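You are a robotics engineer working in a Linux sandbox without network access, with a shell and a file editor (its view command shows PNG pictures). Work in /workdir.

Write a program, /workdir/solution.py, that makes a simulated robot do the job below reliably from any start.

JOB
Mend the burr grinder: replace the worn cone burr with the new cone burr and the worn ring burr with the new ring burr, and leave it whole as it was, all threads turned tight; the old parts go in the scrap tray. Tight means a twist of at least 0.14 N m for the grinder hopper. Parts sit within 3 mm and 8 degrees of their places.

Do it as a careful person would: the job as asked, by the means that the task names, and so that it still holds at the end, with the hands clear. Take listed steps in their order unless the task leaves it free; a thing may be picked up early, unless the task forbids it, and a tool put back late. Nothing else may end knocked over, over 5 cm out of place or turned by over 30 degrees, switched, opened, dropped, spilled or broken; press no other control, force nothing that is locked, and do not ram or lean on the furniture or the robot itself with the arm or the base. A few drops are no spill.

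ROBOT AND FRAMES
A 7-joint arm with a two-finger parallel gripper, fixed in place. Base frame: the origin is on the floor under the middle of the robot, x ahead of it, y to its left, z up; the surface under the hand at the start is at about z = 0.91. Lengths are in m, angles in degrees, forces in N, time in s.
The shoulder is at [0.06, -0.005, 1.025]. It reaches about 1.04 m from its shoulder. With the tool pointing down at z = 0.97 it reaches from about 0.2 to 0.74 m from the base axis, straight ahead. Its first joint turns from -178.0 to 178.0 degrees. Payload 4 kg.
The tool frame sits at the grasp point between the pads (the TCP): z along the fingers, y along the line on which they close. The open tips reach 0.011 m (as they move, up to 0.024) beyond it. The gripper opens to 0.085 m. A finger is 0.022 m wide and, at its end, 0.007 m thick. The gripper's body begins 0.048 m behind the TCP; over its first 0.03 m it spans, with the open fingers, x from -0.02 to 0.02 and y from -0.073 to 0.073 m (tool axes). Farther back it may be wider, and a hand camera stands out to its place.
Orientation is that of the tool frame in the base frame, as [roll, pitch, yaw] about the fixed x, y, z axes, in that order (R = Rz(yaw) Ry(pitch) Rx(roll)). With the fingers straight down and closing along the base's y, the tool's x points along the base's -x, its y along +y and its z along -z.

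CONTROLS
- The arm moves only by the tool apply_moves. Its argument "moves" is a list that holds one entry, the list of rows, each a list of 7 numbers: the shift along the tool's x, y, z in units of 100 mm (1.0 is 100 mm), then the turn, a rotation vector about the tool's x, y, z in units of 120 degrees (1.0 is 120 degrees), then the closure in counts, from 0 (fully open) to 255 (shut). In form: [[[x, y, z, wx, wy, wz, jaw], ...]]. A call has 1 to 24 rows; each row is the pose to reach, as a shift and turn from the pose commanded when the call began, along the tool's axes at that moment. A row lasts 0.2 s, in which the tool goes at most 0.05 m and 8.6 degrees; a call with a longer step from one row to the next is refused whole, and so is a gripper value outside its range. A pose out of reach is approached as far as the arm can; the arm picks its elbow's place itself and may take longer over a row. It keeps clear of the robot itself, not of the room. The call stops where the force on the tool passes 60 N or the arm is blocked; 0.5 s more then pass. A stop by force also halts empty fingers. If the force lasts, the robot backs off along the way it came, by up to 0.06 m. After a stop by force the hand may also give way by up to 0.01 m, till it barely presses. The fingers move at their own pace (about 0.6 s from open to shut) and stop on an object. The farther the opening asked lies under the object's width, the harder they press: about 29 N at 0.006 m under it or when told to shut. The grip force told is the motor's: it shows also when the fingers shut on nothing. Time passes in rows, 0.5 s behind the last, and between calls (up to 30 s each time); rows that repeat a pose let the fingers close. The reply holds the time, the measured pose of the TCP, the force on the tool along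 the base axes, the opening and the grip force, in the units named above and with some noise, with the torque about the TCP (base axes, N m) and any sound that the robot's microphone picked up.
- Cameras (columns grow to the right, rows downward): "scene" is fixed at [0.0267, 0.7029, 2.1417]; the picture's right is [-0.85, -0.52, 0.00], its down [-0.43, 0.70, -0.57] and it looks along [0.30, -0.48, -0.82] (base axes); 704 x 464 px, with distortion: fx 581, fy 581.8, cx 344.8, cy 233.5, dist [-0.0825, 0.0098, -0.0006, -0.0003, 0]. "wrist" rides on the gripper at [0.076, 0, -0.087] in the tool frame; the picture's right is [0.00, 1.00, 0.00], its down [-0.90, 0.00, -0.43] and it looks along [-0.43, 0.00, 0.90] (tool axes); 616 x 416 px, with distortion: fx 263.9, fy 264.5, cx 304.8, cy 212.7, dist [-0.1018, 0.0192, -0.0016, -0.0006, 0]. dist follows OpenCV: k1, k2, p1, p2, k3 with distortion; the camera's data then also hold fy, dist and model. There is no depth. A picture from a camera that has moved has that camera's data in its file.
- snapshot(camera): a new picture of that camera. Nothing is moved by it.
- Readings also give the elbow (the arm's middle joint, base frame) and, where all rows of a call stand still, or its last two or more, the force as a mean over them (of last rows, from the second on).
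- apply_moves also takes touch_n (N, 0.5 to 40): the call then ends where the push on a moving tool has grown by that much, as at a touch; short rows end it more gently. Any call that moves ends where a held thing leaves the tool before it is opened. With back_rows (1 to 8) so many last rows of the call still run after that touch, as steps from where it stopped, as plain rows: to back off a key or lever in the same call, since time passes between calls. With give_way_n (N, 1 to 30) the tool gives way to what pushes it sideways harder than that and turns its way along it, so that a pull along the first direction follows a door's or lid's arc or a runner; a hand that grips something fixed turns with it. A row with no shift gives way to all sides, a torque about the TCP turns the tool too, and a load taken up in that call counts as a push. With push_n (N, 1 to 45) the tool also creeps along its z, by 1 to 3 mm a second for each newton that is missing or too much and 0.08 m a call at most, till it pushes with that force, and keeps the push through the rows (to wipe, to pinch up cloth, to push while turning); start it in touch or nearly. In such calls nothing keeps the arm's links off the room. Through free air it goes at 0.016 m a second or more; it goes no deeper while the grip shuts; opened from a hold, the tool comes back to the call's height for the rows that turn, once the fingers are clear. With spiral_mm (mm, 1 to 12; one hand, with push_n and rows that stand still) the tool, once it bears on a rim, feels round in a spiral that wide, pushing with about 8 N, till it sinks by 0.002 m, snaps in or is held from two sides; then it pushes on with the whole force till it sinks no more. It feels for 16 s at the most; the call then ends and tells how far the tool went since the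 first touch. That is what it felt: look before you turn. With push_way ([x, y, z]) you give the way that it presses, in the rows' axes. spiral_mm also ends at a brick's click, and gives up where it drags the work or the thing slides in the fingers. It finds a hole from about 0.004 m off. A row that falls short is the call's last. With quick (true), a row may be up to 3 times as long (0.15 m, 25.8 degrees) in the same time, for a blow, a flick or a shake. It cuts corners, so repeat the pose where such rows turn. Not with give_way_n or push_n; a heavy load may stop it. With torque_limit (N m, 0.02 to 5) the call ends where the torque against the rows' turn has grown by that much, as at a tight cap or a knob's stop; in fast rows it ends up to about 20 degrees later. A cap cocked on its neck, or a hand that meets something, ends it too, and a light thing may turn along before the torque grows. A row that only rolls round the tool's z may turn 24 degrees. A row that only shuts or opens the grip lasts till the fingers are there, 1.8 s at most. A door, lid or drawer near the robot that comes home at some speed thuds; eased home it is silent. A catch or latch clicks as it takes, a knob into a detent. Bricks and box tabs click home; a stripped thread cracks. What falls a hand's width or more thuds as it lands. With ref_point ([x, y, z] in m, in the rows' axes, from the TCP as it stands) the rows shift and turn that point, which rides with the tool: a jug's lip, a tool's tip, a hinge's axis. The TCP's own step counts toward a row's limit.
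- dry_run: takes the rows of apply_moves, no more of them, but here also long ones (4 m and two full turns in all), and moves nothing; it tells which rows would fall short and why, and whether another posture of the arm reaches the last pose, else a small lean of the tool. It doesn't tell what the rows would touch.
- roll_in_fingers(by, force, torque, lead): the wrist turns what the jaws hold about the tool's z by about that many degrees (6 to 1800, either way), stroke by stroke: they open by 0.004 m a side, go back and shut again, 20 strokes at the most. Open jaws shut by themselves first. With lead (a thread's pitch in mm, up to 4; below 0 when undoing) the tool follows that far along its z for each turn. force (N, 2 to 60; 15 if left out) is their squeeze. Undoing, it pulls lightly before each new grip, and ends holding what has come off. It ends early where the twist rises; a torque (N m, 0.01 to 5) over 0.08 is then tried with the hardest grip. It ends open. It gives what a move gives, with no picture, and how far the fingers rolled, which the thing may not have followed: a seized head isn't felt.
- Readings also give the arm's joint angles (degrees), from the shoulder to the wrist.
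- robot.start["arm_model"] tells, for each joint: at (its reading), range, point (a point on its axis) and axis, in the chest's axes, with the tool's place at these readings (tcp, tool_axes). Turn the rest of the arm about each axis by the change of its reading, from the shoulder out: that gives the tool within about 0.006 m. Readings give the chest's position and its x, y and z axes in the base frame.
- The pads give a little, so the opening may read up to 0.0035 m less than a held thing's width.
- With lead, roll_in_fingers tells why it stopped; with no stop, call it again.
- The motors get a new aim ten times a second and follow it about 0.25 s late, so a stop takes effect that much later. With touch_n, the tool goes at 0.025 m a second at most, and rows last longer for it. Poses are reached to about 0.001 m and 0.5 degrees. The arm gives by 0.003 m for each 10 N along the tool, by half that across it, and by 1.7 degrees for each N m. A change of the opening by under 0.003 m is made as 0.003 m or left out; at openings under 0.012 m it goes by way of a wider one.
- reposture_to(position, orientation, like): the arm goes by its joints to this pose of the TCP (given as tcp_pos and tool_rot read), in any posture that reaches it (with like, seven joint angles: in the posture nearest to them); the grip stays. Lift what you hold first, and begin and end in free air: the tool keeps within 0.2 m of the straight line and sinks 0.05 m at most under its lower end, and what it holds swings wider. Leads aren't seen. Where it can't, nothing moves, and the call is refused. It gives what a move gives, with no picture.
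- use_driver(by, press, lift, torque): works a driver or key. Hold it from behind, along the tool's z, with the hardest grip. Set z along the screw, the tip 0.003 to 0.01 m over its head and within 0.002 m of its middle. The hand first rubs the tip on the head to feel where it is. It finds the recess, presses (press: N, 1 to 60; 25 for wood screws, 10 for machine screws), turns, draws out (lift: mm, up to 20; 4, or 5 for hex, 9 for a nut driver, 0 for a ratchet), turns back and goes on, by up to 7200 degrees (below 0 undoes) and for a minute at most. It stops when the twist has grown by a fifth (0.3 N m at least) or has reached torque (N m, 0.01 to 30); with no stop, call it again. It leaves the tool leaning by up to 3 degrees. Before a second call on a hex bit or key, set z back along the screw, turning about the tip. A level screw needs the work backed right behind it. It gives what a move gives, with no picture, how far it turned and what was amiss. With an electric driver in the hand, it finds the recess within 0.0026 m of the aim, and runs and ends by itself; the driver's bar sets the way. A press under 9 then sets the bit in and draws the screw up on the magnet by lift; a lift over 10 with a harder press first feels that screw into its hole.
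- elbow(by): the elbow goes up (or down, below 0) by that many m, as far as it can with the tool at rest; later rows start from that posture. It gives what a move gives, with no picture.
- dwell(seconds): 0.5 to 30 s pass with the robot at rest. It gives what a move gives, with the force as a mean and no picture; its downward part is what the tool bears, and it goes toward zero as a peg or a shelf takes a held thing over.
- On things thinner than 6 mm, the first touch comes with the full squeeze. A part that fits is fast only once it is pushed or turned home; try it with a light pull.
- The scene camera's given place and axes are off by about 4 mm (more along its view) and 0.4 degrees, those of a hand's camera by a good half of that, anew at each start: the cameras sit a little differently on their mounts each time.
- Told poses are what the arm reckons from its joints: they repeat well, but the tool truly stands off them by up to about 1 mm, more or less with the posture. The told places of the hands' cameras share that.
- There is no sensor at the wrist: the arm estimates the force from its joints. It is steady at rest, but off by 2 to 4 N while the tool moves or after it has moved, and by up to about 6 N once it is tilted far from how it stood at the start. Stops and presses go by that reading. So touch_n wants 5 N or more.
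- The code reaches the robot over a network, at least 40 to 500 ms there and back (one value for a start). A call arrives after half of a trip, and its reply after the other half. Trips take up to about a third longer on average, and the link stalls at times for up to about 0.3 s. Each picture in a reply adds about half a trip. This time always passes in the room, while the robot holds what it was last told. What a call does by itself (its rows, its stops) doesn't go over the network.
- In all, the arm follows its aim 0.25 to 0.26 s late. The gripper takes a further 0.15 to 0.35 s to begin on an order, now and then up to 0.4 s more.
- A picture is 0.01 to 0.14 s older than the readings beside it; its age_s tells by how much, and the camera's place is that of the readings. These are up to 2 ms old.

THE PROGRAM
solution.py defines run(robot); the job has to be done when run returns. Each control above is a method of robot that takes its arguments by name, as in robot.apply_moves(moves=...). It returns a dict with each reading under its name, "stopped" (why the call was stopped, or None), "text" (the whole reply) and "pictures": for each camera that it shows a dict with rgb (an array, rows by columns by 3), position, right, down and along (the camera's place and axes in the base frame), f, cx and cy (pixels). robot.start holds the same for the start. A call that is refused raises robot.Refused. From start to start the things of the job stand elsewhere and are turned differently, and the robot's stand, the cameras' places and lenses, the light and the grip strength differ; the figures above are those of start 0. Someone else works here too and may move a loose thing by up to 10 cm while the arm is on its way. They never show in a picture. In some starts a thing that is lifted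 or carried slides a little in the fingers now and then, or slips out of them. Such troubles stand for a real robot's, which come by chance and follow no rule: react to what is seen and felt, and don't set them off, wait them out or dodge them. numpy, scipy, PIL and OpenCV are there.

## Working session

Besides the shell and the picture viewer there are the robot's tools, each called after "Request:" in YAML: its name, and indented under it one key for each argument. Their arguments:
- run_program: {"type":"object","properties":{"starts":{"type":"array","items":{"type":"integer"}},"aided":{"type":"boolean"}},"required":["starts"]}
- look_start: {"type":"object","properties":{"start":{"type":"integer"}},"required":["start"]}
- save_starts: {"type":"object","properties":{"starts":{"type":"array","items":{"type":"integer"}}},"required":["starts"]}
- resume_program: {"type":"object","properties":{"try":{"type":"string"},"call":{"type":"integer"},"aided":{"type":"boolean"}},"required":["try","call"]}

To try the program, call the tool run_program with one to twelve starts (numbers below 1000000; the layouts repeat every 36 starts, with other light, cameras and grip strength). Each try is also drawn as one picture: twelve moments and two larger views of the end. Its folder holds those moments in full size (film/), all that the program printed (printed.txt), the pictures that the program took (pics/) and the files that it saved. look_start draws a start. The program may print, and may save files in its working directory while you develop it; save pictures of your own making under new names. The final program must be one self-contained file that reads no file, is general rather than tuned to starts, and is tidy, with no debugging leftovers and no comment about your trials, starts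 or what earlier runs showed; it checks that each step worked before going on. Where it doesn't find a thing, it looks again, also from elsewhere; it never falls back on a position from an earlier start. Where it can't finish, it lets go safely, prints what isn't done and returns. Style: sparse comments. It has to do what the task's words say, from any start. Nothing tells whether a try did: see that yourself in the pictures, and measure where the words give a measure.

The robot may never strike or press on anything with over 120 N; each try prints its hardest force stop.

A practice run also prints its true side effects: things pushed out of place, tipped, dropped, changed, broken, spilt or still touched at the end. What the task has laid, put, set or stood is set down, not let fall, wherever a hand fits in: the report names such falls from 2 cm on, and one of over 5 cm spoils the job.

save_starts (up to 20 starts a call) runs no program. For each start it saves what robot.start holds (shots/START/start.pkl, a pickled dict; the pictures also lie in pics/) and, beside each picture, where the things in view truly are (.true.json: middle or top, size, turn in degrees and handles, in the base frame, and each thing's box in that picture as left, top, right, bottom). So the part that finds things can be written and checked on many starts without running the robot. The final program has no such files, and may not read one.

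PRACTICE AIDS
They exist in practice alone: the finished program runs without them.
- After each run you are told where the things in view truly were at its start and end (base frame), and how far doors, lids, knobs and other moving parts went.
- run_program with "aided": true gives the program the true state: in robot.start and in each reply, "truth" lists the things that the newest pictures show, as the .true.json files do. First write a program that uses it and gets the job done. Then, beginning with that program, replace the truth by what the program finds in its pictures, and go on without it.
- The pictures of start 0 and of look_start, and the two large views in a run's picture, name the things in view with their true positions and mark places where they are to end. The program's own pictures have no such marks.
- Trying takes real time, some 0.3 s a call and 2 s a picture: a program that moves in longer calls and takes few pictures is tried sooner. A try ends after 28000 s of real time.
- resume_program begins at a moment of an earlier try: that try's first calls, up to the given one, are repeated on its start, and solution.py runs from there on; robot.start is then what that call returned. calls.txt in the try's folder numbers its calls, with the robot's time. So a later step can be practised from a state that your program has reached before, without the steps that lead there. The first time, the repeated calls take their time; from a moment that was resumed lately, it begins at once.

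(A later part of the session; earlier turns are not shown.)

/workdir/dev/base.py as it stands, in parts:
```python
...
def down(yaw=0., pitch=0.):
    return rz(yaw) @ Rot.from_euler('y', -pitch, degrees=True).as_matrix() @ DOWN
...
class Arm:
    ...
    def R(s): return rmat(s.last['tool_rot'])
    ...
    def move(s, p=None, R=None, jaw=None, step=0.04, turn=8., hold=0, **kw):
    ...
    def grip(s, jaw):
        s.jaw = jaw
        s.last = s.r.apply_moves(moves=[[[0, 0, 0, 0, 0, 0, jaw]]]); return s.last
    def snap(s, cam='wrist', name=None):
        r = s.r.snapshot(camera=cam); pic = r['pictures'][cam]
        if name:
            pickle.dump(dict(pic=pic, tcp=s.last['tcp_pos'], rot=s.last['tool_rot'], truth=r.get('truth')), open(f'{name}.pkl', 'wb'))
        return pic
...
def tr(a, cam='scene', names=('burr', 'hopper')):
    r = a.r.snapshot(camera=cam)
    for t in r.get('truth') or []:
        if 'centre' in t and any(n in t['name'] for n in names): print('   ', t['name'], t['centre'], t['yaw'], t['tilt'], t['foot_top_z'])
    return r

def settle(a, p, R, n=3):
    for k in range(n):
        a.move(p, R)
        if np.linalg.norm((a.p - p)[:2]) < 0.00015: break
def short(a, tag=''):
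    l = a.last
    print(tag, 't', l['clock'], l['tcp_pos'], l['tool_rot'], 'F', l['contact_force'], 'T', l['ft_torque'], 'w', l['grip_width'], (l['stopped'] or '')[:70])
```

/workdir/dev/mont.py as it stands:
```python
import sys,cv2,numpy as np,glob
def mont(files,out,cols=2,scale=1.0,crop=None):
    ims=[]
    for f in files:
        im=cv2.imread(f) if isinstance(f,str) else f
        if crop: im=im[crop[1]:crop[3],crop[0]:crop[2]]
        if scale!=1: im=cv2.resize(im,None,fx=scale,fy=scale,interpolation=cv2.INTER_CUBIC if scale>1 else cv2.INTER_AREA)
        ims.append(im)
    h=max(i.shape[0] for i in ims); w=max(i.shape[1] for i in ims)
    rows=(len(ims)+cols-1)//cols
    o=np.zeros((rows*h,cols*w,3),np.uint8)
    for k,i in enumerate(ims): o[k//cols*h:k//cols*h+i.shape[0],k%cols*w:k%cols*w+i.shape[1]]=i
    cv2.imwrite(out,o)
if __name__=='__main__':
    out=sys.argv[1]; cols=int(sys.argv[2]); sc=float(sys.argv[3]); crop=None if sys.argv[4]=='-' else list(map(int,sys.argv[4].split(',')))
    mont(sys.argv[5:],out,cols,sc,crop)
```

Request:
resume_program:
  try: "runs/005_start0"
  call: 108
  aided: true

```text
start 0: the program ran to its end; ended at 253 s after 59 calls; force stops 0; side effects: new ring is still touched; picture: runs/008_start0/film.png
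truly, at the start (base frame, m): new cone burr middle [0.613, 0.224, 0.932], turned 148.0 degrees; new ring burr middle [0.346, 0.291, 0.925], turned -118.0 degrees; grinder hopper middle [0.5, 0.05, 1.099], turned -90.0 degrees; scrap tray top [0.463, -0.139, 0.914], turned -113.0 degrees; scrap tray middle [0.463, -0.139, 0.924], turned -113.0 degrees; burr grinder middle [0.488, 0.05, 0.994], turned -90.0 degrees; grinder leaflet middle [0.71, -0.055, 1.043], turned -96.0 degrees
truly, at the end (base frame, m): new cone burr middle [0.5, 0.05, 1.082], turned 29.0 degrees; new ring burr middle [0.5, 0.05, 1.089], turned -90.0 degrees; grinder hopper middle [0.36, 0.16, 0.949], turned -60.0 degrees; worn cone burr middle [0.464, -0.17, 0.936], turned -90.0 degrees; worn ring burr middle [0.464, -0.121, 0.927], turned -90.0 degrees; scrap tray top [0.463, -0.139, 0.914], turned -113.0 degrees; burr grinder middle [0.487, 0.05, 0.994], turned -90.0 degrees; grinder leaflet middle [0.71, -0.055, 1.043], turned -96.0 degrees; scrap tray middle [0.463, -0.139, 0.924], turned -113.0 degrees; spares pad middle [0.43, 0.25, 0.912], turned -90.0 degrees
truly, parts that move: tap spout turns from 0 (shut) to 60 (open) degrees: 0 at the start, 0 to 0 on the way, 0 at the end; tap lever turns from 0 (shut) to 40 (open) degrees: 0 at the start, 0 to 0 on the way, 0 at the end
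0.0139 
grip t 212.7 [0.6134, 0.2248, 0.9578] [179.7, -0.1, 90.0] F [-0.7, -0.4, -0.5] T [-0.07, -0.33, 0.04] w 0.0139 
    new cone burr [0.613, 0.226, 1.113] 135.0 0 [1.091, 1.135]
 t 222.1 [0.4995, 0.0508, 1.1296] [-179.8, -0.3, 7.3] F [0.0, -0.3, 0.1] T [-0.05, 0.0, 0.29] w 0.0139 
    new cone burr [0.501, 0.051, 1.104] 53.0 1 [1.082, 1.126]
touch t 223.9 [0.5, 0.0508, 1.126] [-179.8, -0.5, 7.3] F [-0.5, -0.9, 1.6] T [0.0, -0.07, -0.02] w 0.0139 stopped in row 5: the force on the tool changed by as much as was aske
push t 225.1 [0.4997, 0.0502, 1.1247] [179.9, 0.0, 7.3] F [-1.4, -1.3, 3.0] T [-0.05, -0.21, 0.16] w 0.0139 
twist t 226.3 [0.4993, 0.0501, 1.1238] [179.9, 0.2, 1.1] F [-2.8, -2.0, 3.6] T [-0.04, -0.05, 0.27] w 0.0139 
    new cone burr [0.501, 0.05, 1.098] 46.0 1 [1.076, 1.121]
twist t 227.6 [0.4993, 0.0502, 1.1236] [179.9, 0.0, -5.0] F [-3.4, -2.1, 3.7] T [-0.04, -0.13, 0.06] w 0.0139 
    new cone burr [0.501, 0.05, 1.098] 40.0 1 [1.076, 1.12]
twist t 228.9 [0.4998, 0.05, 1.1214] [-180.0, 0.2, -10.8] F [-2.6, -2.1, 1.0] T [-0.16, 0.11, 0.08] w 0.0139 
    new cone burr [0.501, 0.05, 1.096] 35.0 2 [1.073, 1.118]
twist t 230.2 [0.4997, 0.0503, 1.1182] [-179.9, 0.1, -16.9] F [-0.5, -0.9, 0.1] T [0.07, -0.06, 0.06] w 0.0139 
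    new cone burr [0.501, 0.05, 1.092] 28.0 2 [1.07, 1.115]
push t 232.9 [0.4992, 0.0502, 1.108] [-179.9, -0.4, -16.9] F [-5.0, -1.1, 10.2] T [-0.36, -0.19, 0.18] w 0.0139 
clock: 232.9
tcp_pos: [0.4992, 0.0502, 1.108]
tool_rot: [-179.9, -0.4, -16.9]
contact_force: [-5.0, -1.1, 10.2]
mean force: [-3.23, -0.87, 5.46]
ft_torque: [-0.36, -0.19, 0.18]
grip_width: 0.0139
finger_force: 28.6
joint angles: [3.8, 17.6, -3.9, 74.0, 1.3, 88.0, -24.4]
elbow: [0.187, 0.0028, 1.4261]
joints allow a turn about the tool's z of: [160.0, -250.0]
chest position: [-0.0004, -0.0002, 1.0249]
chest axes: [[1.0, 0.0, 0.0003], [0.0, 1.0, 0.0001], [-0.0003, -0.0001, 1.0]]
    new cone burr [0.5, 0.05, 1.082] 29.0 1 [1.06, 1.105]
    burr grinder [0.487, 0.05, 0.994] -90.0 0 [0.91, 1.078]
ring t 245.4 [0.3457, 0.291, 0.9468] [-179.9, 0.0, -117.8] F [-1.2, -0.8, 2.3] T [-0.09, -0.16, 0.07] w 0.0449 
    new ring burr [0.346, 0.291, 0.926] -118.0 5 [0.911, 0.941]
    new ring burr [0.346, 0.291, 0.944] -118.0 3 [0.929, 0.958]
    new ring burr [0.501, 0.05, 1.138] -90.0 3 [1.123, 1.152]
 t 252.9 [0.5, 0.0492, 1.1105] [179.9, 0.0, -90.1] F [-0.7, -0.2, -1.1] T [-0.07, -0.17, 0.19] w 0.0446 
    new ring burr [0.5, 0.05, 1.089] -90.0 3 [1.074, 1.103]
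```

```bash
cd /workdir; grep -v -E "^(chest|dict_keys|elbow)" runs/008_start0/printed.txt | cut -c1-170; tail -1 runs/008_start0/calls.txt; ls runs/008_start0/pics | grep png | tr '\n' ' '
```

```text
grip t 198.8 [0.6128, 0.2246, 0.9573] [179.5, -0.2, 90.0] F [-1.4, -1.3, 8.1] T [0.07, -0.05, 0.11] w 0.0135 
grip t 203.9 [0.6139, 0.2243, 0.9574] [179.8, -0.1, 90.0] F [0.8, -0.2, 3.9] T [0.34, -0.06, 0.17] w 0.0139 
grip t 208.2 [0.6134, 0.2242, 0.9572] [-179.7, -0.3, 90.0] F [-0.5, -0.1, 3.2] T [0.11, -0.15, 0.0] w 0.0139 
grip t 212.7 [0.6134, 0.2248, 0.9578] [179.7, -0.1, 90.0] F [-0.7, -0.4, -0.5] T [-0.07, -0.33, 0.04] w 0.0139 
    new cone burr [0.613, 0.226, 1.113] 135.0 0 [1.091, 1.135]
 t 222.1 [0.4995, 0.0508, 1.1296] [-179.8, -0.3, 7.3] F [0.0, -0.3, 0.1] T [-0.05, 0.0, 0.29] w 0.0139 
    new cone burr [0.501, 0.051, 1.104] 53.0 1 [1.082, 1.126]
touch t 223.9 [0.5, 0.0508, 1.126] [-179.8, -0.5, 7.3] F [-0.5, -0.9, 1.6] T [0.0, -0.07, -0.02] w 0.0139 stopped in row 5: the force on the tool changed by as much as wa
push t 225.1 [0.4997, 0.0502, 1.1247] [179.9, 0.0, 7.3] F [-1.4, -1.3, 3.0] T [-0.05, -0.21, 0.16] w 0.0139 
twist t 226.3 [0.4993, 0.0501, 1.1238] [179.9, 0.2, 1.1] F [-2.8, -2.0, 3.6] T [-0.04, -0.05, 0.27] w 0.0139 
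    new cone burr [0.501, 0.05, 1.098] 46.0 1 [1.076, 1.121]
twist t 227.6 [0.4993, 0.0502, 1.1236] [179.9, 0.0, -5.0] F [-3.4, -2.1, 3.7] T [-0.04, -0.13, 0.06] w 0.0139 
    new cone burr [0.501, 0.05, 1.098] 40.0 1 [1.076, 1.12]
twist t 228.9 [0.4998, 0.05, 1.1214] [-180.0, 0.2, -10.8] F [-2.6, -2.1, 1.0] T [-0.16, 0.11, 0.08] w 0.0139 
    new cone burr [0.501, 0.05, 1.096] 35.0 2 [1.073, 1.118]
twist t 230.2 [0.4997, 0.0503, 1.1182] [-179.9, 0.1, -16.9] F [-0.5, -0.9, 0.1] T [0.07, -0.06, 0.06] w 0.0139 
    new cone burr [0.501, 0.05, 1.092] 28.0 2 [1.07, 1.115]
push t 232.9 [0.4992, 0.0502, 1.108] [-179.9, -0.4, -16.9] F [-5.0, -1.1, 10.2] T [-0.36, -0.19, 0.18] w 0.0139 
clock: 232.9
tcp_pos: [0.4992, 0.0502, 1.108]
tool_rot: [-179.9, -0.4, -16.9]
contact_force: [-5.0, -1.1, 10.2]
mean force: [-3.23, -0.87, 5.46]
ft_torque: [-0.36, -0.19, 0.18]
grip_width: 0.0139
finger_force: 28.6
joint angles: [3.8, 17.6, -3.9, 74.0, 1.3, 88.0, -24.4]
joints allow a turn about the tool's z of: [160.0, -250.0]
    new cone burr [0.5, 0.05, 1.082] 29.0 1 [1.06, 1.105]
    burr grinder [0.487, 0.05, 0.994] -90.0 0 [0.91, 1.078]
ring t 245.4 [0.3457, 0.291, 0.9468] [-179.9, 0.0, -117.8] F [-1.2, -0.8, 2.3] T [-0.09, -0.16, 0.07] w 0.0449 
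    new ring burr [0.346, 0.291, 0.926] -118.0 5 [0.911, 0.941]
    new ring burr [0.346, 0.291, 0.944] -118.0 3 [0.929, 0.958]
    new ring burr [0.501, 0.05, 1.138] -90.0 3 [1.123, 1.152]
 t 252.9 [0.5, 0.0492, 1.1105] [179.9, 0.0, -90.1] F [-0.7, -0.2, -1.1] T [-0.07, -0.17, 0.19] w 0.0446 
    new ring burr [0.5, 0.05, 1.089] -90.0 3 [1.074, 1.103]
167 253.0 s snapshot
131_scene.png 155_wrist.png 157_wrist.png 163_wrist.png 167_wrist.png 169_wrist.png 171_wrist.png 173_wrist.png 176_wrist.png 179_wrist.png 183_wrist.png 186_wrist.png 188_wrist.png 191_wrist.png 195_wrist.png 
```

```bash
cd /workdir; python3 - <<'E'
import cv2,sys
sys.path.insert(0,'dev')
from mont import mont
P='runs/008_start0/pics'
mont([f'{P}/{k}_wrist.png' for k in ('155','157','163','176','179','183','186','191','195')],'v/a.png',3,2.0,(175,130,435,370))
E
```

```text
(no output)
```

View /workdir/v/a.png

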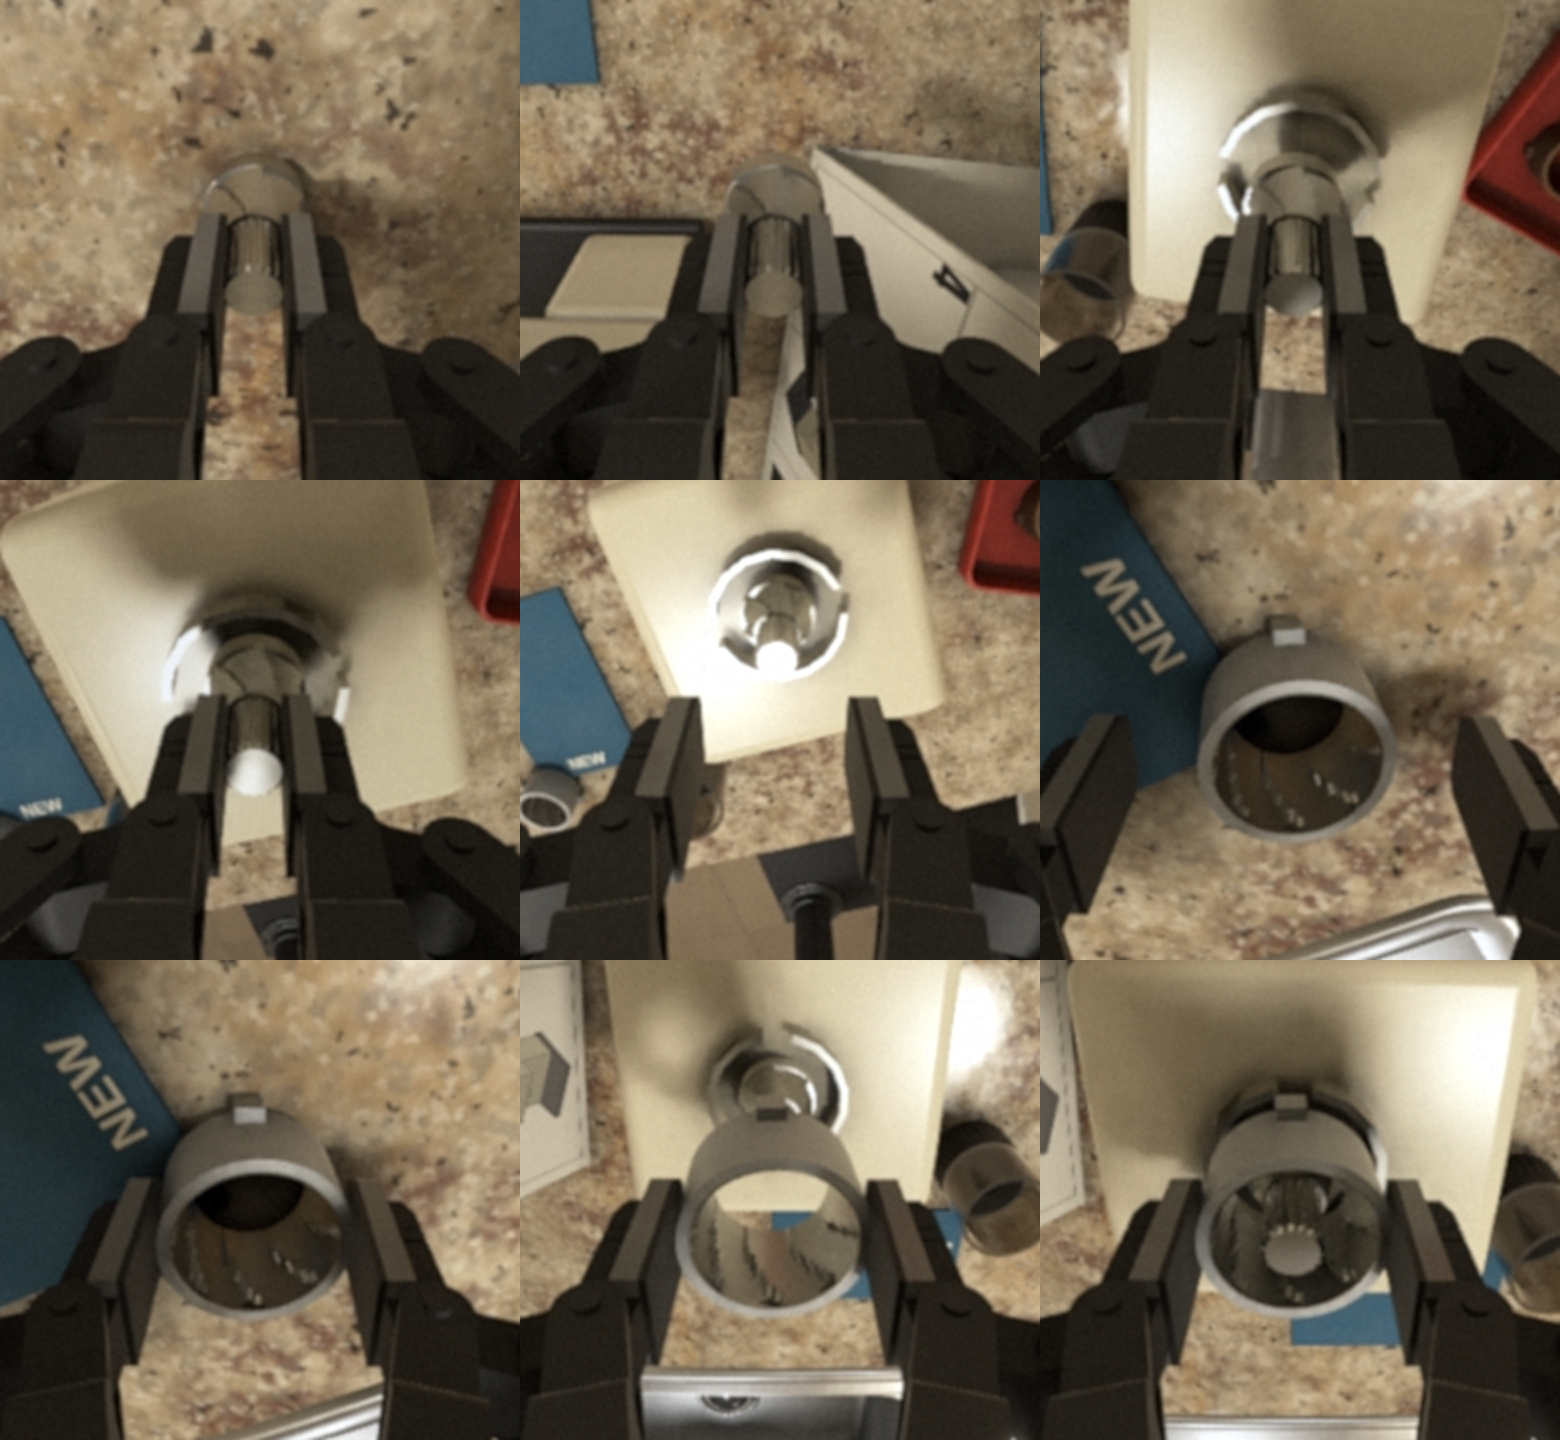

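```bash
cd /workdir; cat > dev/e6.py <<'E'
def run(robot):
    a = Arm(robot)
    for dx, dy, dyaw in [(0, 0, 0), (0, 0, 20), (0, 0, 8), (0, 0, 5), (0, 0, -3), (1, 0, 0), (0, -1, 0), (-2, 0, 0), (0, 2, 0), (0, -3, 0), (0, 0, 0)]:
        p = np.array([0.4997 + dx / 1000, 0.0497 + dy / 1000, 1.110])
        settle(a, p, down(90 + dyaw)); short(a, '  above')
        a.move(p - [0, 0, 0.03], down(90 + dyaw), step=0.002, touch_n=6); short(a, str((dx, dy, dyaw))); tr(a, 'wrist', ['new ring'])
        a.move(a.p + [0, 0, 1.110 - a.p[2]], step=0.01)
    a.move(p - [0, 0, 0.03], down(90), step=0.002, touch_n=6)
    a.last = robot.apply_moves(moves=[[[0, 0, 0, 0, 0, 0, 255]] * 10], push_n=10); short(a, 'push'); tr(a, 'wrist', ['new ring', 'burr gr'])
    a.grip(60); a.move(a.p + [0, 0, 0.015]); tr(a, 'wrist', ['new ring']); a.move(a.p + [0, 0, 0.05], jaw=0)
    a.move([0.36, 0.16, 1.16], down(120)); a.move([0.36, 0.16, 1.03]); a.snap()
    settle(a, [0.36, 0.16, 0.975], down(120)); a.snap(); a.grip(255); short(a, 'hopper'); a.snap()
    a.move([0.36, 0.16, 1.19]); a.move([0.5, 0.05, 1.19], down(270)); tr(a, 'wrist', ['hopper'])
    settle(a, [0.4997, 0.0497, 1.16], down(270)); tr(a, 'wrist', ['hopper'])
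    a.move(a.p - [0, 0, 0.04], step=0.002, touch_n=6); short(a, 'touch'); tr(a, 'wrist', ['hopper'])
E
cat dev/base.py dev/e6.py > solution.py
```

```text
(no output)
```

Request:
resume_program:
  try: "runs/008_start0"
  call: 167
  aided: true

```text
start 0: the program ran to its end; ended at 345 s after 89 calls; force stops 0; side effects: grinder hopper is still touched; picture: runs/009_start0/film.png
truly, at the start (base frame, m): new cone burr middle [0.613, 0.224, 0.932], turned 148.0 degrees; new ring burr middle [0.346, 0.291, 0.925], turned -118.0 degrees; grinder hopper middle [0.5, 0.05, 1.099], turned -90.0 degrees; scrap tray top [0.463, -0.139, 0.914], turned -113.0 degrees; scrap tray middle [0.463, -0.139, 0.924], turned -113.0 degrees; burr grinder middle [0.488, 0.05, 0.994], turned -90.0 degrees; grinder leaflet middle [0.71, -0.055, 1.043], turned -96.0 degrees
truly, at the end (base frame, m): new cone burr middle [0.5, 0.05, 1.082], turned 29.0 degrees; new ring burr middle [0.5, 0.05, 1.073], turned -89.0 degrees; grinder hopper middle [0.5, 0.05, 1.105], turned 90.0 degrees; worn cone burr middle [0.464, -0.17, 0.936], turned -90.0 degrees; worn ring burr middle [0.464, -0.121, 0.927], turned -90.0 degrees; scrap tray top [0.463, -0.139, 0.914], turned -113.0 degrees; burr grinder middle [0.487, 0.05, 0.994], turned -90.0 degrees; grinder leaflet middle [0.71, -0.055, 1.043], turned -96.0 degrees; scrap tray middle [0.463, -0.139, 0.924], turned -113.0 degrees; spares pad middle [0.43, 0.25, 0.912], turned -90.0 degrees
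truly, parts that move: tap spout turns from 0 (shut) to 60 (open) degrees: 0 at the start, 0 to 0 on the way, 0 at the end; tap lever turns from 0 (shut) to 40 (open) degrees: 0 at the start, 0 to 0 on the way, 0 at the end
[-0.1, 0.2, -1.7] T [-0.05, -0.08, -0.03] w 0.0439 
(0, -1, 0) t 291.9 [0.5, 0.049, 1.0936] [179.9, 0.0, -90.0] F [-0.4, -0.7, 2.1] T [0.33, -0.23, 0.09] w 0.0439 stopped in row 11: the force on the tool changed by as much as was ask
    new ring burr [0.5, 0.049, 1.073] -89.0 0 [1.06, 1.086]
  above t 295.3 [0.4975, 0.049, 1.1101] [179.9, 0.0, -90.0] F [-0.6, -0.3, -0.7] T [0.11, -0.01, -0.07] w 0.0439 
(-2, 0, 0) t 297.1 [0.4976, 0.0487, 1.1037] [179.9, 0.0, -90.1] F [-1.0, -0.5, 1.5] T [0.12, -0.21, 0.12] w 0.0439 stopped in row 6: the force on the tool changed by as much as was aske
    new ring burr [0.498, 0.049, 1.083] -89.0 0 [1.07, 1.096]
  above t 300.4 [0.4999, 0.0519, 1.1103] [179.9, 0.0, -90.1] F [-0.8, -0.8, -1.0] T [0.04, -0.11, 0.04] w 0.0439 
(0, 2, 0) t 302.2 [0.4998, 0.0512, 1.1031] [180.0, 0.1, -90.0] F [0.6, -0.1, 1.9] T [0.21, 0.14, 0.03] w 0.0439 stopped in row 6: the force on the tool changed by as much as was aske
    new ring burr [0.5, 0.052, 1.082] -89.0 2 [1.069, 1.096]
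  above t 305.5 [0.4996, 0.0474, 1.1097] [-179.9, 0.1, -90.0] F [-0.3, -0.1, -0.7] T [-0.11, -0.16, 0.2] w 0.0439 
(0, -3, 0) t 307.4 [0.4989, 0.0468, 1.1035] [179.7, -0.2, -90.0] F [-1.1, -0.8, 1.1] T [0.1, -0.24, 0.17] w 0.0439 stopped in row 6: the force on the tool changed by as much as was aske
    new ring burr [0.499, 0.047, 1.083] -89.0 0 [1.07, 1.096]
  above t 310.6 [0.4991, 0.0496, 1.1102] [-179.9, 0.1, -90.0] F [-1.3, -0.9, -1.0] T [0.2, -0.27, 0.04] w 0.0439 
(0, 0, 0) t 313.5 [0.4999, 0.0493, 1.0936] [180.0, 0.1, -90.0] F [-0.2, -0.5, 2.5] T [-0.07, -0.22, 0.12] w 0.0439 stopped in row 11: the force on the tool changed by as much as was ask
    new ring burr [0.5, 0.05, 1.073] -89.0 0 [1.06, 1.086]
push t 320.0 [0.4998, 0.0494, 1.0936] [-179.8, -0.3, -90.1] F [-1.5, -0.4, 6.8] T [-0.04, -0.34, 0.12] w 0.0439 
    new ring burr [0.5, 0.049, 1.073] -89.0 0 [1.06, 1.086]
    burr grinder [0.487, 0.05, 0.994] -90.0 0 [0.91, 1.078]
    new ring burr [0.5, 0.049, 1.073] -89.0 0 [1.06, 1.086]
hopper t 333.1 [0.3603, 0.16, 0.9755] [-179.9, 0.2, -60.2] F [-0.2, -0.6, 0.5] T [0.08, -0.24, 0.12] w 0.0587 
    grinder hopper [0.5, 0.05, 1.164] 90.0 0 [1.125, 1.203]
    grinder hopper [0.5, 0.05, 1.132] 90.0 0 [1.093, 1.171]
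touch t 344.8 [0.4998, 0.0497, 1.1316] [180.0, -0.1, 90.1] F [0.4, -0.1, 2.4] T [0.17, -0.09, 0.23] w 0.0587 stopped in row 17: the force on the tool changed by as much as was ask
    grinder hopper [0.5, 0.05, 1.105] 90.0 0 [1.066, 1.144]
```

```bash
cd /workdir; grep -v -E "^(chest|dict_keys|elbow)" runs/009_start0/printed.txt | cut -c1-130 | head -22; tail -1 runs/009_start0/calls.txt; ls runs/009_start0/pics | grep png | tr '\n' ' '
```

```text
  above t 255.5 [0.5, 0.0493, 1.1088] [-179.6, 0.3, -90.1] F [-1.4, 0.0, -1.6] T [-0.1, -0.43, 0.11] w 0.0446 
(0, 0, 0) t 258.2 [0.5, 0.0492, 1.094] [179.9, 0.0, -90.1] F [-0.6, 0.1, -1.0] T [-0.07, -0.34, 0.07] w 0.0439 stopped in row 11: 
    new ring burr [0.5, 0.049, 1.073] -89.0 0 [1.06, 1.086]
  above t 262.1 [0.4996, 0.0502, 1.11] [-179.6, -0.3, -70.0] F [-0.9, -0.6, -1.8] T [0.13, -0.15, 0.11] w 0.0439 
(0, 0, 20) t 263.9 [0.4985, 0.0497, 1.1037] [-179.6, -0.3, -70.0] F [-1.0, -0.3, 1.2] T [-0.25, -0.15, 0.37] w 0.0439 stopped in r
    new ring burr [0.499, 0.05, 1.083] -69.0 0 [1.07, 1.096]
  above t 267.4 [0.5, 0.049, 1.1095] [179.9, 0.1, -81.9] F [-0.8, -0.1, 0.6] T [0.02, -0.36, 0.21] w 0.0439 
(0, 0, 8) t 269.1 [0.5001, 0.0495, 1.1036] [179.9, 0.0, -81.9] F [-1.6, -0.4, 2.5] T [0.04, -0.26, 0.06] w 0.0439 stopped in row 6
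    new ring burr [0.5, 0.05, 1.083] -81.0 0 [1.07, 1.096]
  above t 272.4 [0.4991, 0.0503, 1.1098] [-179.6, 0.3, -84.7] F [-0.6, 0.2, -0.9] T [0.04, 0.01, 0.17] w 0.0439 
(0, 0, 5) t 274.2 [0.4996, 0.0497, 1.1038] [-179.7, 0.2, -85.0] F [-0.4, 0.5, 1.2] T [0.05, -0.04, 0.07] w 0.0439 stopped in row 6
    new ring burr [0.5, 0.05, 1.083] -84.0 0 [1.07, 1.096]
  above t 277.6 [0.4999, 0.0488, 1.11] [179.9, 0.0, -93.1] F [-0.9, -0.5, -0.1] T [0.14, -0.22, 0.01] w 0.0439 
(0, 0, -3) t 280.6 [0.5001, 0.0496, 1.0938] [179.9, 0.0, -92.6] F [-0.6, -2.0, 1.5] T [0.2, -0.1, 0.09] w 0.0439 stopped in row 12
    new ring burr [0.5, 0.05, 1.073] -92.0 0 [1.06, 1.086]
  above t 284.1 [0.5007, 0.0503, 1.1099] [179.8, 0.0, -90.0] F [-1.1, -0.8, -0.7] T [0.25, -0.49, 0.34] w 0.0439 
(1, 0, 0) t 285.9 [0.5007, 0.0501, 1.1033] [179.9, 0.0, -90.0] F [-2.3, -0.5, 1.4] T [0.06, -0.36, 0.08] w 0.0439 stopped in row 6
    new ring burr [0.501, 0.05, 1.082] -89.0 1 [1.069, 1.096]
  above t 289.2 [0.4997, 0.0484, 1.1098] [179.9, 0.0, -90.0] F [-0.1, 0.2, -1.7] T [-0.05, -0.08, -0.03] w 0.0439 
(0, -1, 0) t 291.9 [0.5, 0.049, 1.0936] [179.9, 0.0, -90.0] F [-0.4, -0.7, 2.1] T [0.33, -0.23, 0.09] w 0.0439 stopped in row 11: 
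    new ring burr [0.5, 0.049, 1.073] -89.0 0 [1.06, 1.086]
  above t 295.3 [0.4975, 0.049, 1.1101] [179.9, 0.0, -90.0] F [-0.6, -0.3, -0.7] T [0.11, -0.01, -0.07] w 0.0439 
256 344.9 s snapshot
196_wrist.png 201_wrist.png 208_wrist.png 214_wrist.png 221_wrist.png 227_wrist.png 233_wrist.png 240_wrist.png 246_wrist.png 252_wrist.png 259_wrist.png 265_wrist.png 269_wrist.png 273_wrist.png 277_wrist.png 281_wrist.png 283_wrist.png 287_wrist.png 289_wrist.png 291_wrist.png 
```

```bash
cd /workdir; cat > dev/e7.py <<'E'
def run(robot):
    a = Arm(robot)
    for tq in (0.2, 0.2, 0.3, 0.45, 0.7, 1.0):
        for k in range(3):
            a.last = robot.roll_in_fingers(by=720, lead=4, torque=tq, force=25)
            short(a, f'roll {tq}'); print('\n'.join(l for l in a.last['text'].split('\n') if not l.startswith(('chest', 'elbow', 'tcp', 'tool', 'clock', 'contact', 'ft_', 'grip', 'finger_'))))
            tr(a, 'wrist', ['hopper', 'burr gr'])
            if a.last['stopped']: break
E
cat dev/base.py dev/e7.py > solution.py
```

```text
(no output)
```

Request:
resume_program:
  try: "runs/009_start0"
  call: 256
  aided: true

```text
start 0: the program ran to its end; ended at 514 s after 12 calls; force stops 0; side effects: grinder hopper is still touched; picture: runs/010_start0/film.png
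truly, at the start (base frame, m): new cone burr middle [0.613, 0.224, 0.932], turned 148.0 degrees; new ring burr middle [0.346, 0.291, 0.925], turned -118.0 degrees; grinder hopper middle [0.5, 0.05, 1.099], turned -90.0 degrees; scrap tray top [0.463, -0.139, 0.914], turned -113.0 degrees; scrap tray middle [0.463, -0.139, 0.924], turned -113.0 degrees; burr grinder middle [0.488, 0.05, 0.994], turned -90.0 degrees; grinder leaflet middle [0.71, -0.055, 1.043], turned -96.0 degrees
truly, at the end (base frame, m): new cone burr middle [0.495, 0.058, 1.082], turned 22.0 degrees; new ring burr middle [0.495, 0.057, 1.073], turned -98.0 degrees; grinder hopper middle [0.495, 0.058, 1.099], turned -98.0 degrees; worn cone burr middle [0.464, -0.17, 0.936], turned -90.0 degrees; worn ring burr middle [0.464, -0.121, 0.927], turned -90.0 degrees; scrap tray top [0.463, -0.139, 0.914], turned -113.0 degrees; burr grinder middle [0.483, 0.06, 0.994], turned -98.0 degrees; grinder leaflet middle [0.71, -0.055, 1.043], turned -96.0 degrees; scrap tray middle [0.463, -0.139, 0.924], turned -113.0 degrees; spares pad middle [0.43, 0.25, 0.912], turned -90.0 degrees
led: 520.0
strokes: 5
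stopped: the twist at the wrist rose to the torque asked for
    grinder hopper [0.5, 0.05, 1.099] -84.0 0 [1.06, 1.138]
    burr grinder [0.487, 0.05, 0.994] -90.0 0 [0.91, 1.078]
roll 0.2 t 401.1 [0.4998, 0.0501, 1.127] [-179.8, -0.3, -24.3] F [-0.3, -1.0, 0.2] T [0.15, 0.05, 0.2] w 0.0729 the twist at the wrist rose to the torque asked for
mean force: [-0.32, -0.98, 0.23]
joint angles: [9.4, 17.4, 4.6, 70.8, -1.4, 91.5, -29.3]
fingers rolled: 0.0
strokes: 2
stopped: the twist at the wrist rose to the torque asked for
    grinder hopper [0.5, 0.05, 1.099] -86.0 0 [1.06, 1.138]
    burr grinder [0.487, 0.05, 0.994] -90.0 0 [0.91, 1.078]
roll 0.3 t 413.6 [0.499, 0.0496, 1.1274] [-180.0, -0.2, -32.5] F [-0.4, 0.0, -0.1] T [-0.07, -0.16, -0.01] w 0.0733 the twist at the wrist rose to the torque asked for
mean force: [-0.76, 0.2, -0.08]
joint angles: [10.4, 17.5, 6.0, 70.6, -1.7, 91.9, -37.2]
fingers rolled: 2.0
strokes: 2
stopped: the twist at the wrist rose to the torque asked for
    grinder hopper [0.5, 0.05, 1.099] -88.0 0 [1.06, 1.138]
    burr grinder [0.487, 0.05, 0.994] -90.0 0 [0.91, 1.078]
roll 0.45 t 426.0 [0.4994, 0.0498, 1.1279] [-179.9, -0.3, -39.2] F [-0.6, -0.5, -0.6] T [-0.03, -0.24, -0.01] w 0.0719 the twist at the wrist rose to the torque asked for
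mean force: [-1.03, -0.01, -0.45]
joint angles: [11.2, 17.4, 7.0, 70.6, -1.9, 91.8, -43.7]
fingers rolled: 2.0
strokes: 2
stopped: the twist at the wrist rose to the torque asked for
    grinder hopper [0.5, 0.05, 1.099] -89.0 0 [1.06, 1.138]
    burr grinder [0.487, 0.05, 0.994] -90.0 0 [0.91, 1.078]
roll 0.7 t 438.8 [0.4996, 0.0501, 1.1285] [-180.0, -0.5, -59.6] F [-0.3, -0.7, -0.1] T [0.09, -0.02, 0.15] w 0.0729 the twist at the wrist rose to the torque asked for
mean force: [-0.65, -0.11, -0.14]
joint angles: [13.6, 17.5, 10.4, 70.5, -2.7, 92.0, -63.4]
fingers rolled: 11.0
strokes: 2
stopped: the twist at the wrist rose to the torque asked for
    grinder hopper [0.5, 0.05, 1.099] -88.0 0 [1.06, 1.138]
    burr grinder [0.487, 0.05, 0.994] -90.0 0 [0.91, 1.078]
roll 1.0 t 513.9 [0.4783, 0.0249, 1.1618] [-177.6, -0.7, -73.0] F [0.0, -0.9, 0.3] T [-0.02, 0.04, 0.12] w 0.0 the grip shut on nothing
mean force: [0.26, -0.85, 1.53]
joint angles: [13.1, 12.7, 13.4, 71.0, -3.0, 94.2, -73.3]
fingers rolled: 287.0
strokes: 6
stopped: the grip shut on nothing
    grinder hopper [0.495, 0.058, 1.099] -98.0 0 [1.06, 1.138]
    burr grinder [0.483, 0.06, 0.994] -98.0 0 [0.91, 1.078]
```

```bash
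cd /workdir; cut -c1-250 runs/010_start0/printed.txt | head -30
```

```text
roll 0.2 t 389.4 [0.4998, 0.05, 1.1267] [-179.8, -0.3, -23.5] F [-1.4, -0.6, 0.7] T [-0.07, -0.36, 0.17] w 0.0736 the twist at the wrist rose to the torque asked for
mean force: [-1.34, -0.43, 0.71]
joint angles: [9.4, 17.4, 4.5, 70.8, -1.4, 91.5, -28.6]
fingers rolled: 520.0
strokes: 5
stopped: the twist at the wrist rose to the torque asked for
    grinder hopper [0.5, 0.05, 1.099] -84.0 0 [1.06, 1.138]
    burr grinder [0.487, 0.05, 0.994] -90.0 0 [0.91, 1.078]
roll 0.2 t 401.1 [0.4998, 0.0501, 1.127] [-179.8, -0.3, -24.3] F [-0.3, -1.0, 0.2] T [0.15, 0.05, 0.2] w 0.0729 the twist at the wrist rose to the torque asked for
mean force: [-0.32, -0.98, 0.23]
joint angles: [9.4, 17.4, 4.6, 70.8, -1.4, 91.5, -29.3]
fingers rolled: 0.0
strokes: 2
stopped: the twist at the wrist rose to the torque asked for
    grinder hopper [0.5, 0.05, 1.099] -86.0 0 [1.06, 1.138]
    burr grinder [0.487, 0.05, 0.994] -90.0 0 [0.91, 1.078]
roll 0.3 t 413.6 [0.499, 0.0496, 1.1274] [-180.0, -0.2, -32.5] F [-0.4, 0.0, -0.1] T [-0.07, -0.16, -0.01] w 0.0733 the twist at the wrist rose to the torque asked for
mean force: [-0.76, 0.2, -0.08]
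joint angles: [10.4, 17.5, 6.0, 70.6, -1.7, 91.9, -37.2]
fingers rolled: 2.0
strokes: 2
stopped: the twist at the wrist rose to the torque asked for
    grinder hopper [0.5, 0.05, 1.099] -88.0 0 [1.06, 1.138]
    burr grinder [0.487, 0.05, 0.994] -90.0 0 [0.91, 1.078]
roll 0.45 t 426.0 [0.4994, 0.0498, 1.1279] [-179.9, -0.3, -39.2] F [-0.6, -0.5, -0.6] T [-0.03, -0.24, -0.01] w 0.0719 the twist at the wrist rose to the torque asked for
mean force: [-1.03, -0.01, -0.45]
joint angles: [11.2, 17.4, 7.0, 70.6, -1.9, 91.8, -43.7]
fingers rolled: 2.0
strokes: 2
stopped: the twist at the wrist rose to the torque asked for
```

```bash
cd /workdir; cat > dev/e8.py <<'E'
def run(robot):
    a = Arm(robot)
    cp, cR = a.p, a.R
    def go(p, R, step=0.04, hold=0, tag=''):
        nonlocal cp, cR
        p = np.array(p)
        d = cR.T @ (p - cp); w = Rot.from_matrix(cR.T @ R).as_rotvec(degrees=True)
        n = int(max(1, np.ceil(np.linalg.norm(d) / step), np.ceil(np.linalg.norm(w) / 8)))
        rows = [[*(d * k / n * 10), *(w * k / n / 120), 0] for k in range(1, n + 1)]
        a.last = robot.apply_moves(moves=[[list(map(float, r)) for r in rows + [rows[-1]] * hold]])
        cp, cR = p, R
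        print(tag, np.round((a.p - p) * 1000, 1), np.round(Rot.from_matrix(a.R @ R.T).as_rotvec(degrees=True), 1), a.last['contact_force'], a.last['stopped'])
    go([0.47, -0.14, 1.18], down(60))
    for yaw, c in ((90, [0.45, -0.12]), (200, [0.40, -0.15])):
        go([*c, 1.15], down(yaw), tag='arrive')
        for k in range(2): go([*c, 1.15], down(yaw), hold=4, tag='hold')
        for k in range(1, 6): go([*c, 1.15 - 0.004 * k], down(yaw), step=0.002, tag='down')
        for k in range(1, 7): go([c[0] + 0.0003 * k, c[1], 1.13], down(yaw), tag='x+')
        for k in range(5, -1, -1): go([c[0] + 0.0003 * k, c[1], 1.13], down(yaw), tag='x-')
        for k in range(1, 5): go([c[0], c[1] + 0.0003 * k, 1.13], down(yaw), tag='y+')
        for k in range(3, -1, -1): go([c[0], c[1] + 0.0003 * k, 1.13], down(yaw), tag='y-')
E
cat dev/base.py dev/e8.py > solution.py
```

```text
(no output)
```

Request:
run_program:
  starts: [0]
  aided: true

```text
start 0: the program ran to its end; ended at 56 s after 57 calls; force stops 0; side effects: none; picture: runs/011_start0/film.png
truly, at the start (base frame, m): new cone burr middle [0.613, 0.224, 0.932], turned 148.0 degrees; new ring burr middle [0.346, 0.291, 0.925], turned -118.0 degrees; grinder hopper middle [0.5, 0.05, 1.099], turned -90.0 degrees; scrap tray top [0.463, -0.139, 0.914], turned -113.0 degrees; scrap tray middle [0.463, -0.139, 0.924], turned -113.0 degrees; burr grinder middle [0.488, 0.05, 0.994], turned -90.0 degrees; grinder leaflet middle [0.71, -0.055, 1.043], turned -96.0 degrees
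truly, at the end (base frame, m): new cone burr middle [0.613, 0.224, 0.932], turned 148.0 degrees; new ring burr middle [0.346, 0.291, 0.925], turned -118.0 degrees; grinder hopper middle [0.5, 0.05, 1.099], turned -90.0 degrees; scrap tray top [0.463, -0.139, 0.914], turned -113.0 degrees; scrap tray middle [0.463, -0.139, 0.924], turned -113.0 degrees; burr grinder middle [0.488, 0.05, 0.994], turned -90.0 degrees; grinder leaflet middle [0.71, -0.055, 1.043], turned -96.0 degrees
2 -0.2  0. ] [-0.   0.1  0. ] [-1.1, 0.1, 0.3] None
x- [ 0.1 -0.2  0. ] [0.1 0.1 0. ] [-1.2, 0.1, 0.3] None
x- [ 0.4 -0.2  0. ] [-0.   0.1  0. ] [-1.1, 0.0, 0.3] None
x- [ 0.7 -0.2  0. ] [-0.   0.1  0. ] [-1.1, 0.1, 0.3] None
x- [-0.4  0.3 -0.1] [0.1 0.1 0. ] [-0.3, 0.3, -0.3] None
x- [ 0.   0.2 -0.1] [0.1 0.1 0. ] [-0.3, 0.3, -0.2] None
y+ [ 0.   0.  -0.1] [0.1 0.1 0. ] [-0.4, 0.3, -0.3] None
y+ [ 0.  -0.4 -0.1] [-0.   0.1  0. ] [-0.3, 0.3, -0.2] None
y+ [ 0.  -0.7 -0.1] [-0.   0.1  0. ] [-0.3, 0.3, -0.3] None
y+ [-0.4 -0.   0.2] [-0.   0.1  0. ] [-0.5, 0.1, -0.3] None
y- [-0.4  0.2  0.2] [-0.   0.1  0. ] [-0.5, 0.1, -0.2] None
y- [ 0.  -0.4  0.1] [-0.   0.1  0. ] [-0.7, 0.2, -0.2] None
y- [0.  0.  0.1] [0.1 0.1 0. ] [-0.7, 0.3, -0.2] None
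y- [0.  0.3 0.1] [0.1 0.1 0. ] [-0.7, 0.3, -0.2] None
arrive [-0.2 -0.3 -0.3] [-0.1 -0.3 -0.1] [0.3, -1.0, 0.2] None
hold [ 0.  -0.1 -0.5] [-0.1 -0.1 -0.3] [0.4, -1.0, 0.2] None
hold [ 0.  -0.1 -0.5] [-0.1 -0.1 -0.3] [0.4, -1.1, 0.3] None
down [ 0.2 -0.3 -0.2] [-0.1 -0.1 -0.3] [-0.1, -1.6, 1.1] None
down [ 0.2 -0.2  0.2] [-0.1 -0.1 -0.3] [-0.7, -1.5, 1.4] None
down [ 0.4 -0.2  0.1] [-0.1 -0.1 -0.3] [-0.6, -1.5, 1.4] None
down [ 0.  -0.4 -0.4] [-0.1 -0.1 -0.3] [-0.9, -1.4, 2.2] None
down [ 0.3 -0.3 -0.2] [-0.1 -0.1 -0.3] [-0.4, -1.4, 2.8] None
x+ [-0.  -0.3 -0.1] [-0.1 -0.1 -0.3] [-0.5, -1.4, 2.9] None
x+ [-0.3 -0.3 -0.1] [-0.1 -0.1 -0.3] [-0.4, -1.4, 2.8] None
x+ [ 0.3  0.3 -0.2] [-0.1 -0.1 -0.3] [-0.6, -1.1, 2.2] None
x+ [-0.1  0.2 -0.2] [-0.1 -0.1 -0.3] [-0.5, -1.0, 2.2] None
x+ [-0.4  0.3 -0.2] [-0.1 -0.1 -0.3] [-0.6, -1.1, 2.2] None
x+ [-0.7  0.2 -0.2] [-0.1 -0.1 -0.3] [-0.6, -1.1, 2.2] None
x- [-0.4  0.2 -0.2] [-0.1 -0.1 -0.3] [-0.7, -1.0, 2.2] None
x- [-0.1  0.2 -0.2] [-0.1 -0.1 -0.3] [-0.7, -1.0, 2.2] None
x- [ 0.2  0.2 -0.2] [-0.1 -0.1 -0.3] [-0.6, -1.1, 2.2] None
x- [ 0.5  0.3 -0.2] [-0.1 -0.1 -0.3] [-0.6, -1.0, 2.2] None
x- [-0.  -0.6 -0.1] [-0.1 -0.1 -0.3] [-0.3, -1.1, 2.0] None
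x- [ 0.4 -0.5 -0.1] [-0.1 -0.1 -0.3] [-0.3, -1.1, 2.0] None
y+ [-0.2  0.2 -0.1] [-0.1 -0.1 -0.3] [-0.5, -1.4, 1.3] None
y+ [-0.3 -0.1  0. ] [-0.1 -0.1 -0.3] [-0.5, -1.3, 1.3] None
y+ [-0.3 -0.5 -0.1] [-0.1 -0.1 -0.3] [-0.5, -1.4, 1.3] None
y+ [ 0.1  0.5 -0.2] [-0.1 -0.1 -0.2] [-1.1, -1.5, 1.1] None
y- [-0.1 -0.1  0. ] [-0.1 -0.1 -0.3] [-1.1, -1.4, 1.0] None
y- [-0.1  0.3  0. ] [-0.1 -0.1 -0.3] [-1.1, -1.4, 1.0] None
y- [-0.1  0.5  0. ] [-0.1 -0.1 -0.3] [-1.1, -1.4, 0.9] None
y- [ 0.4  0.2 -0.2] [-0.1 -0.1 -0.3] [-1.1, -1.2, 0.9] None
```

```bash
cd /workdir; head -20 runs/011_start0/printed.txt; python3 - <<'E'
import json,numpy as np
rows={}
for s in range(36):
    t={x['name']:x for c in ('scene','wrist') for x in json.load(open(f'shots/{s}/pics/000_{c}.true.json'))['things'] if 'centre' in x}
    h=np.array(t['grinder hopper']['centre'][:2]); a=np.radians(t['burr grinder']['yaw']+90)
    R=np.array([[np.cos(a),np.sin(a)],[-np.sin(a),np.cos(a)]])
    for n in ('new cone burr','new ring burr','scrap tray','grinder leaflet','spares pad'):
        if n in t: rows.setdefault(n,[]).append([*(R@(np.array(t[n]['centre'][:2])-h)),np.hypot(t[n]['centre'][0]-.06,t[n]['centre'][1])])
for n,v in rows.items(): print(n,np.round(np.min(v,0),3),np.round(np.max(v,0),3))
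E
```

```text
 [-0.4  0.1  0.2] [ 0.1 -0.2 -0. ] [0.3, -1.2, -1.7] None
arrive [ 0.5  0.4 -0.1] [-0.   0.1  0.1] [1.2, 0.0, 0.4] None
hold [ 0.5  0.4 -0.2] [0.1 0.1 0. ] [1.1, -0.2, 0.3] None
hold [ 0.5  0.4 -0.2] [-0.   0.1  0. ] [1.1, -0.3, 0.4] None
down [0.2 0.3 0. ] [0.1 0.2 0. ] [0.7, 0.0, 1.1] None
down [0.6 0.4 0. ] [-0.   0.1  0. ] [0.3, 0.3, 1.1] None
down [ 0.   0.3 -0.5] [0.1 0.2 0. ] [0.4, -0.3, 1.0] None
down [ 0.5  0.5 -0.2] [-0.   0.1  0. ] [0.0, -0.3, 1.1] None
down [ 0.   0.3 -0.3] [0.1 0.2 0. ] [-0.6, -0.2, 0.5] None
x+ [-0.3  0.2  0.1] [-0.   0.1  0. ] [-0.6, -0.3, 0.6] None
x+ [-0.5  0.2  0. ] [-0.   0.1  0. ] [-0.6, -0.2, 0.6] None
x+ [ 0.5 -0.2  0. ] [-0.   0.1  0. ] [-1.1, 0.1, 0.3] None
x+ [ 0.1 -0.2  0. ] [-0.   0.1  0. ] [-1.0, 0.1, 0.3] None
x+ [-0.2 -0.2  0. ] [-0.   0.1  0. ] [-1.1, 0.1, 0.3] None
x+ [-0.5 -0.2  0. ] [-0.   0.1  0. ] [-1.1, 0.1, 0.3] None
x- [-0.2 -0.2  0. ] [-0.   0.1  0. ] [-1.1, 0.1, 0.3] None
x- [ 0.1 -0.2  0. ] [0.1 0.1 0. ] [-1.2, 0.1, 0.3] None
x- [ 0.4 -0.2  0. ] [-0.   0.1  0. ] [-1.1, 0.0, 0.3] None
x- [ 0.7 -0.2  0. ] [-0.   0.1  0. ] [-1.1, 0.1, 0.3] None
x- [-0.4  0.3 -0.1] [0.1 0.1 0. ] [-0.3, 0.3, -0.3] None
new cone burr [-0.215 -0.014  0.231] [0.143 0.292 0.678]
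new ring burr [-0.226 -0.024  0.219] [0.125 0.291 0.671]
scrap tray [-0.122 -0.239  0.309] [ 0.023 -0.159  0.528]
grinder leaflet [ 0.185 -0.125  0.575] [0.233 0.055 0.763]
spares pad [-0.132  0.13   0.306] [0.019 0.239 0.548]
```

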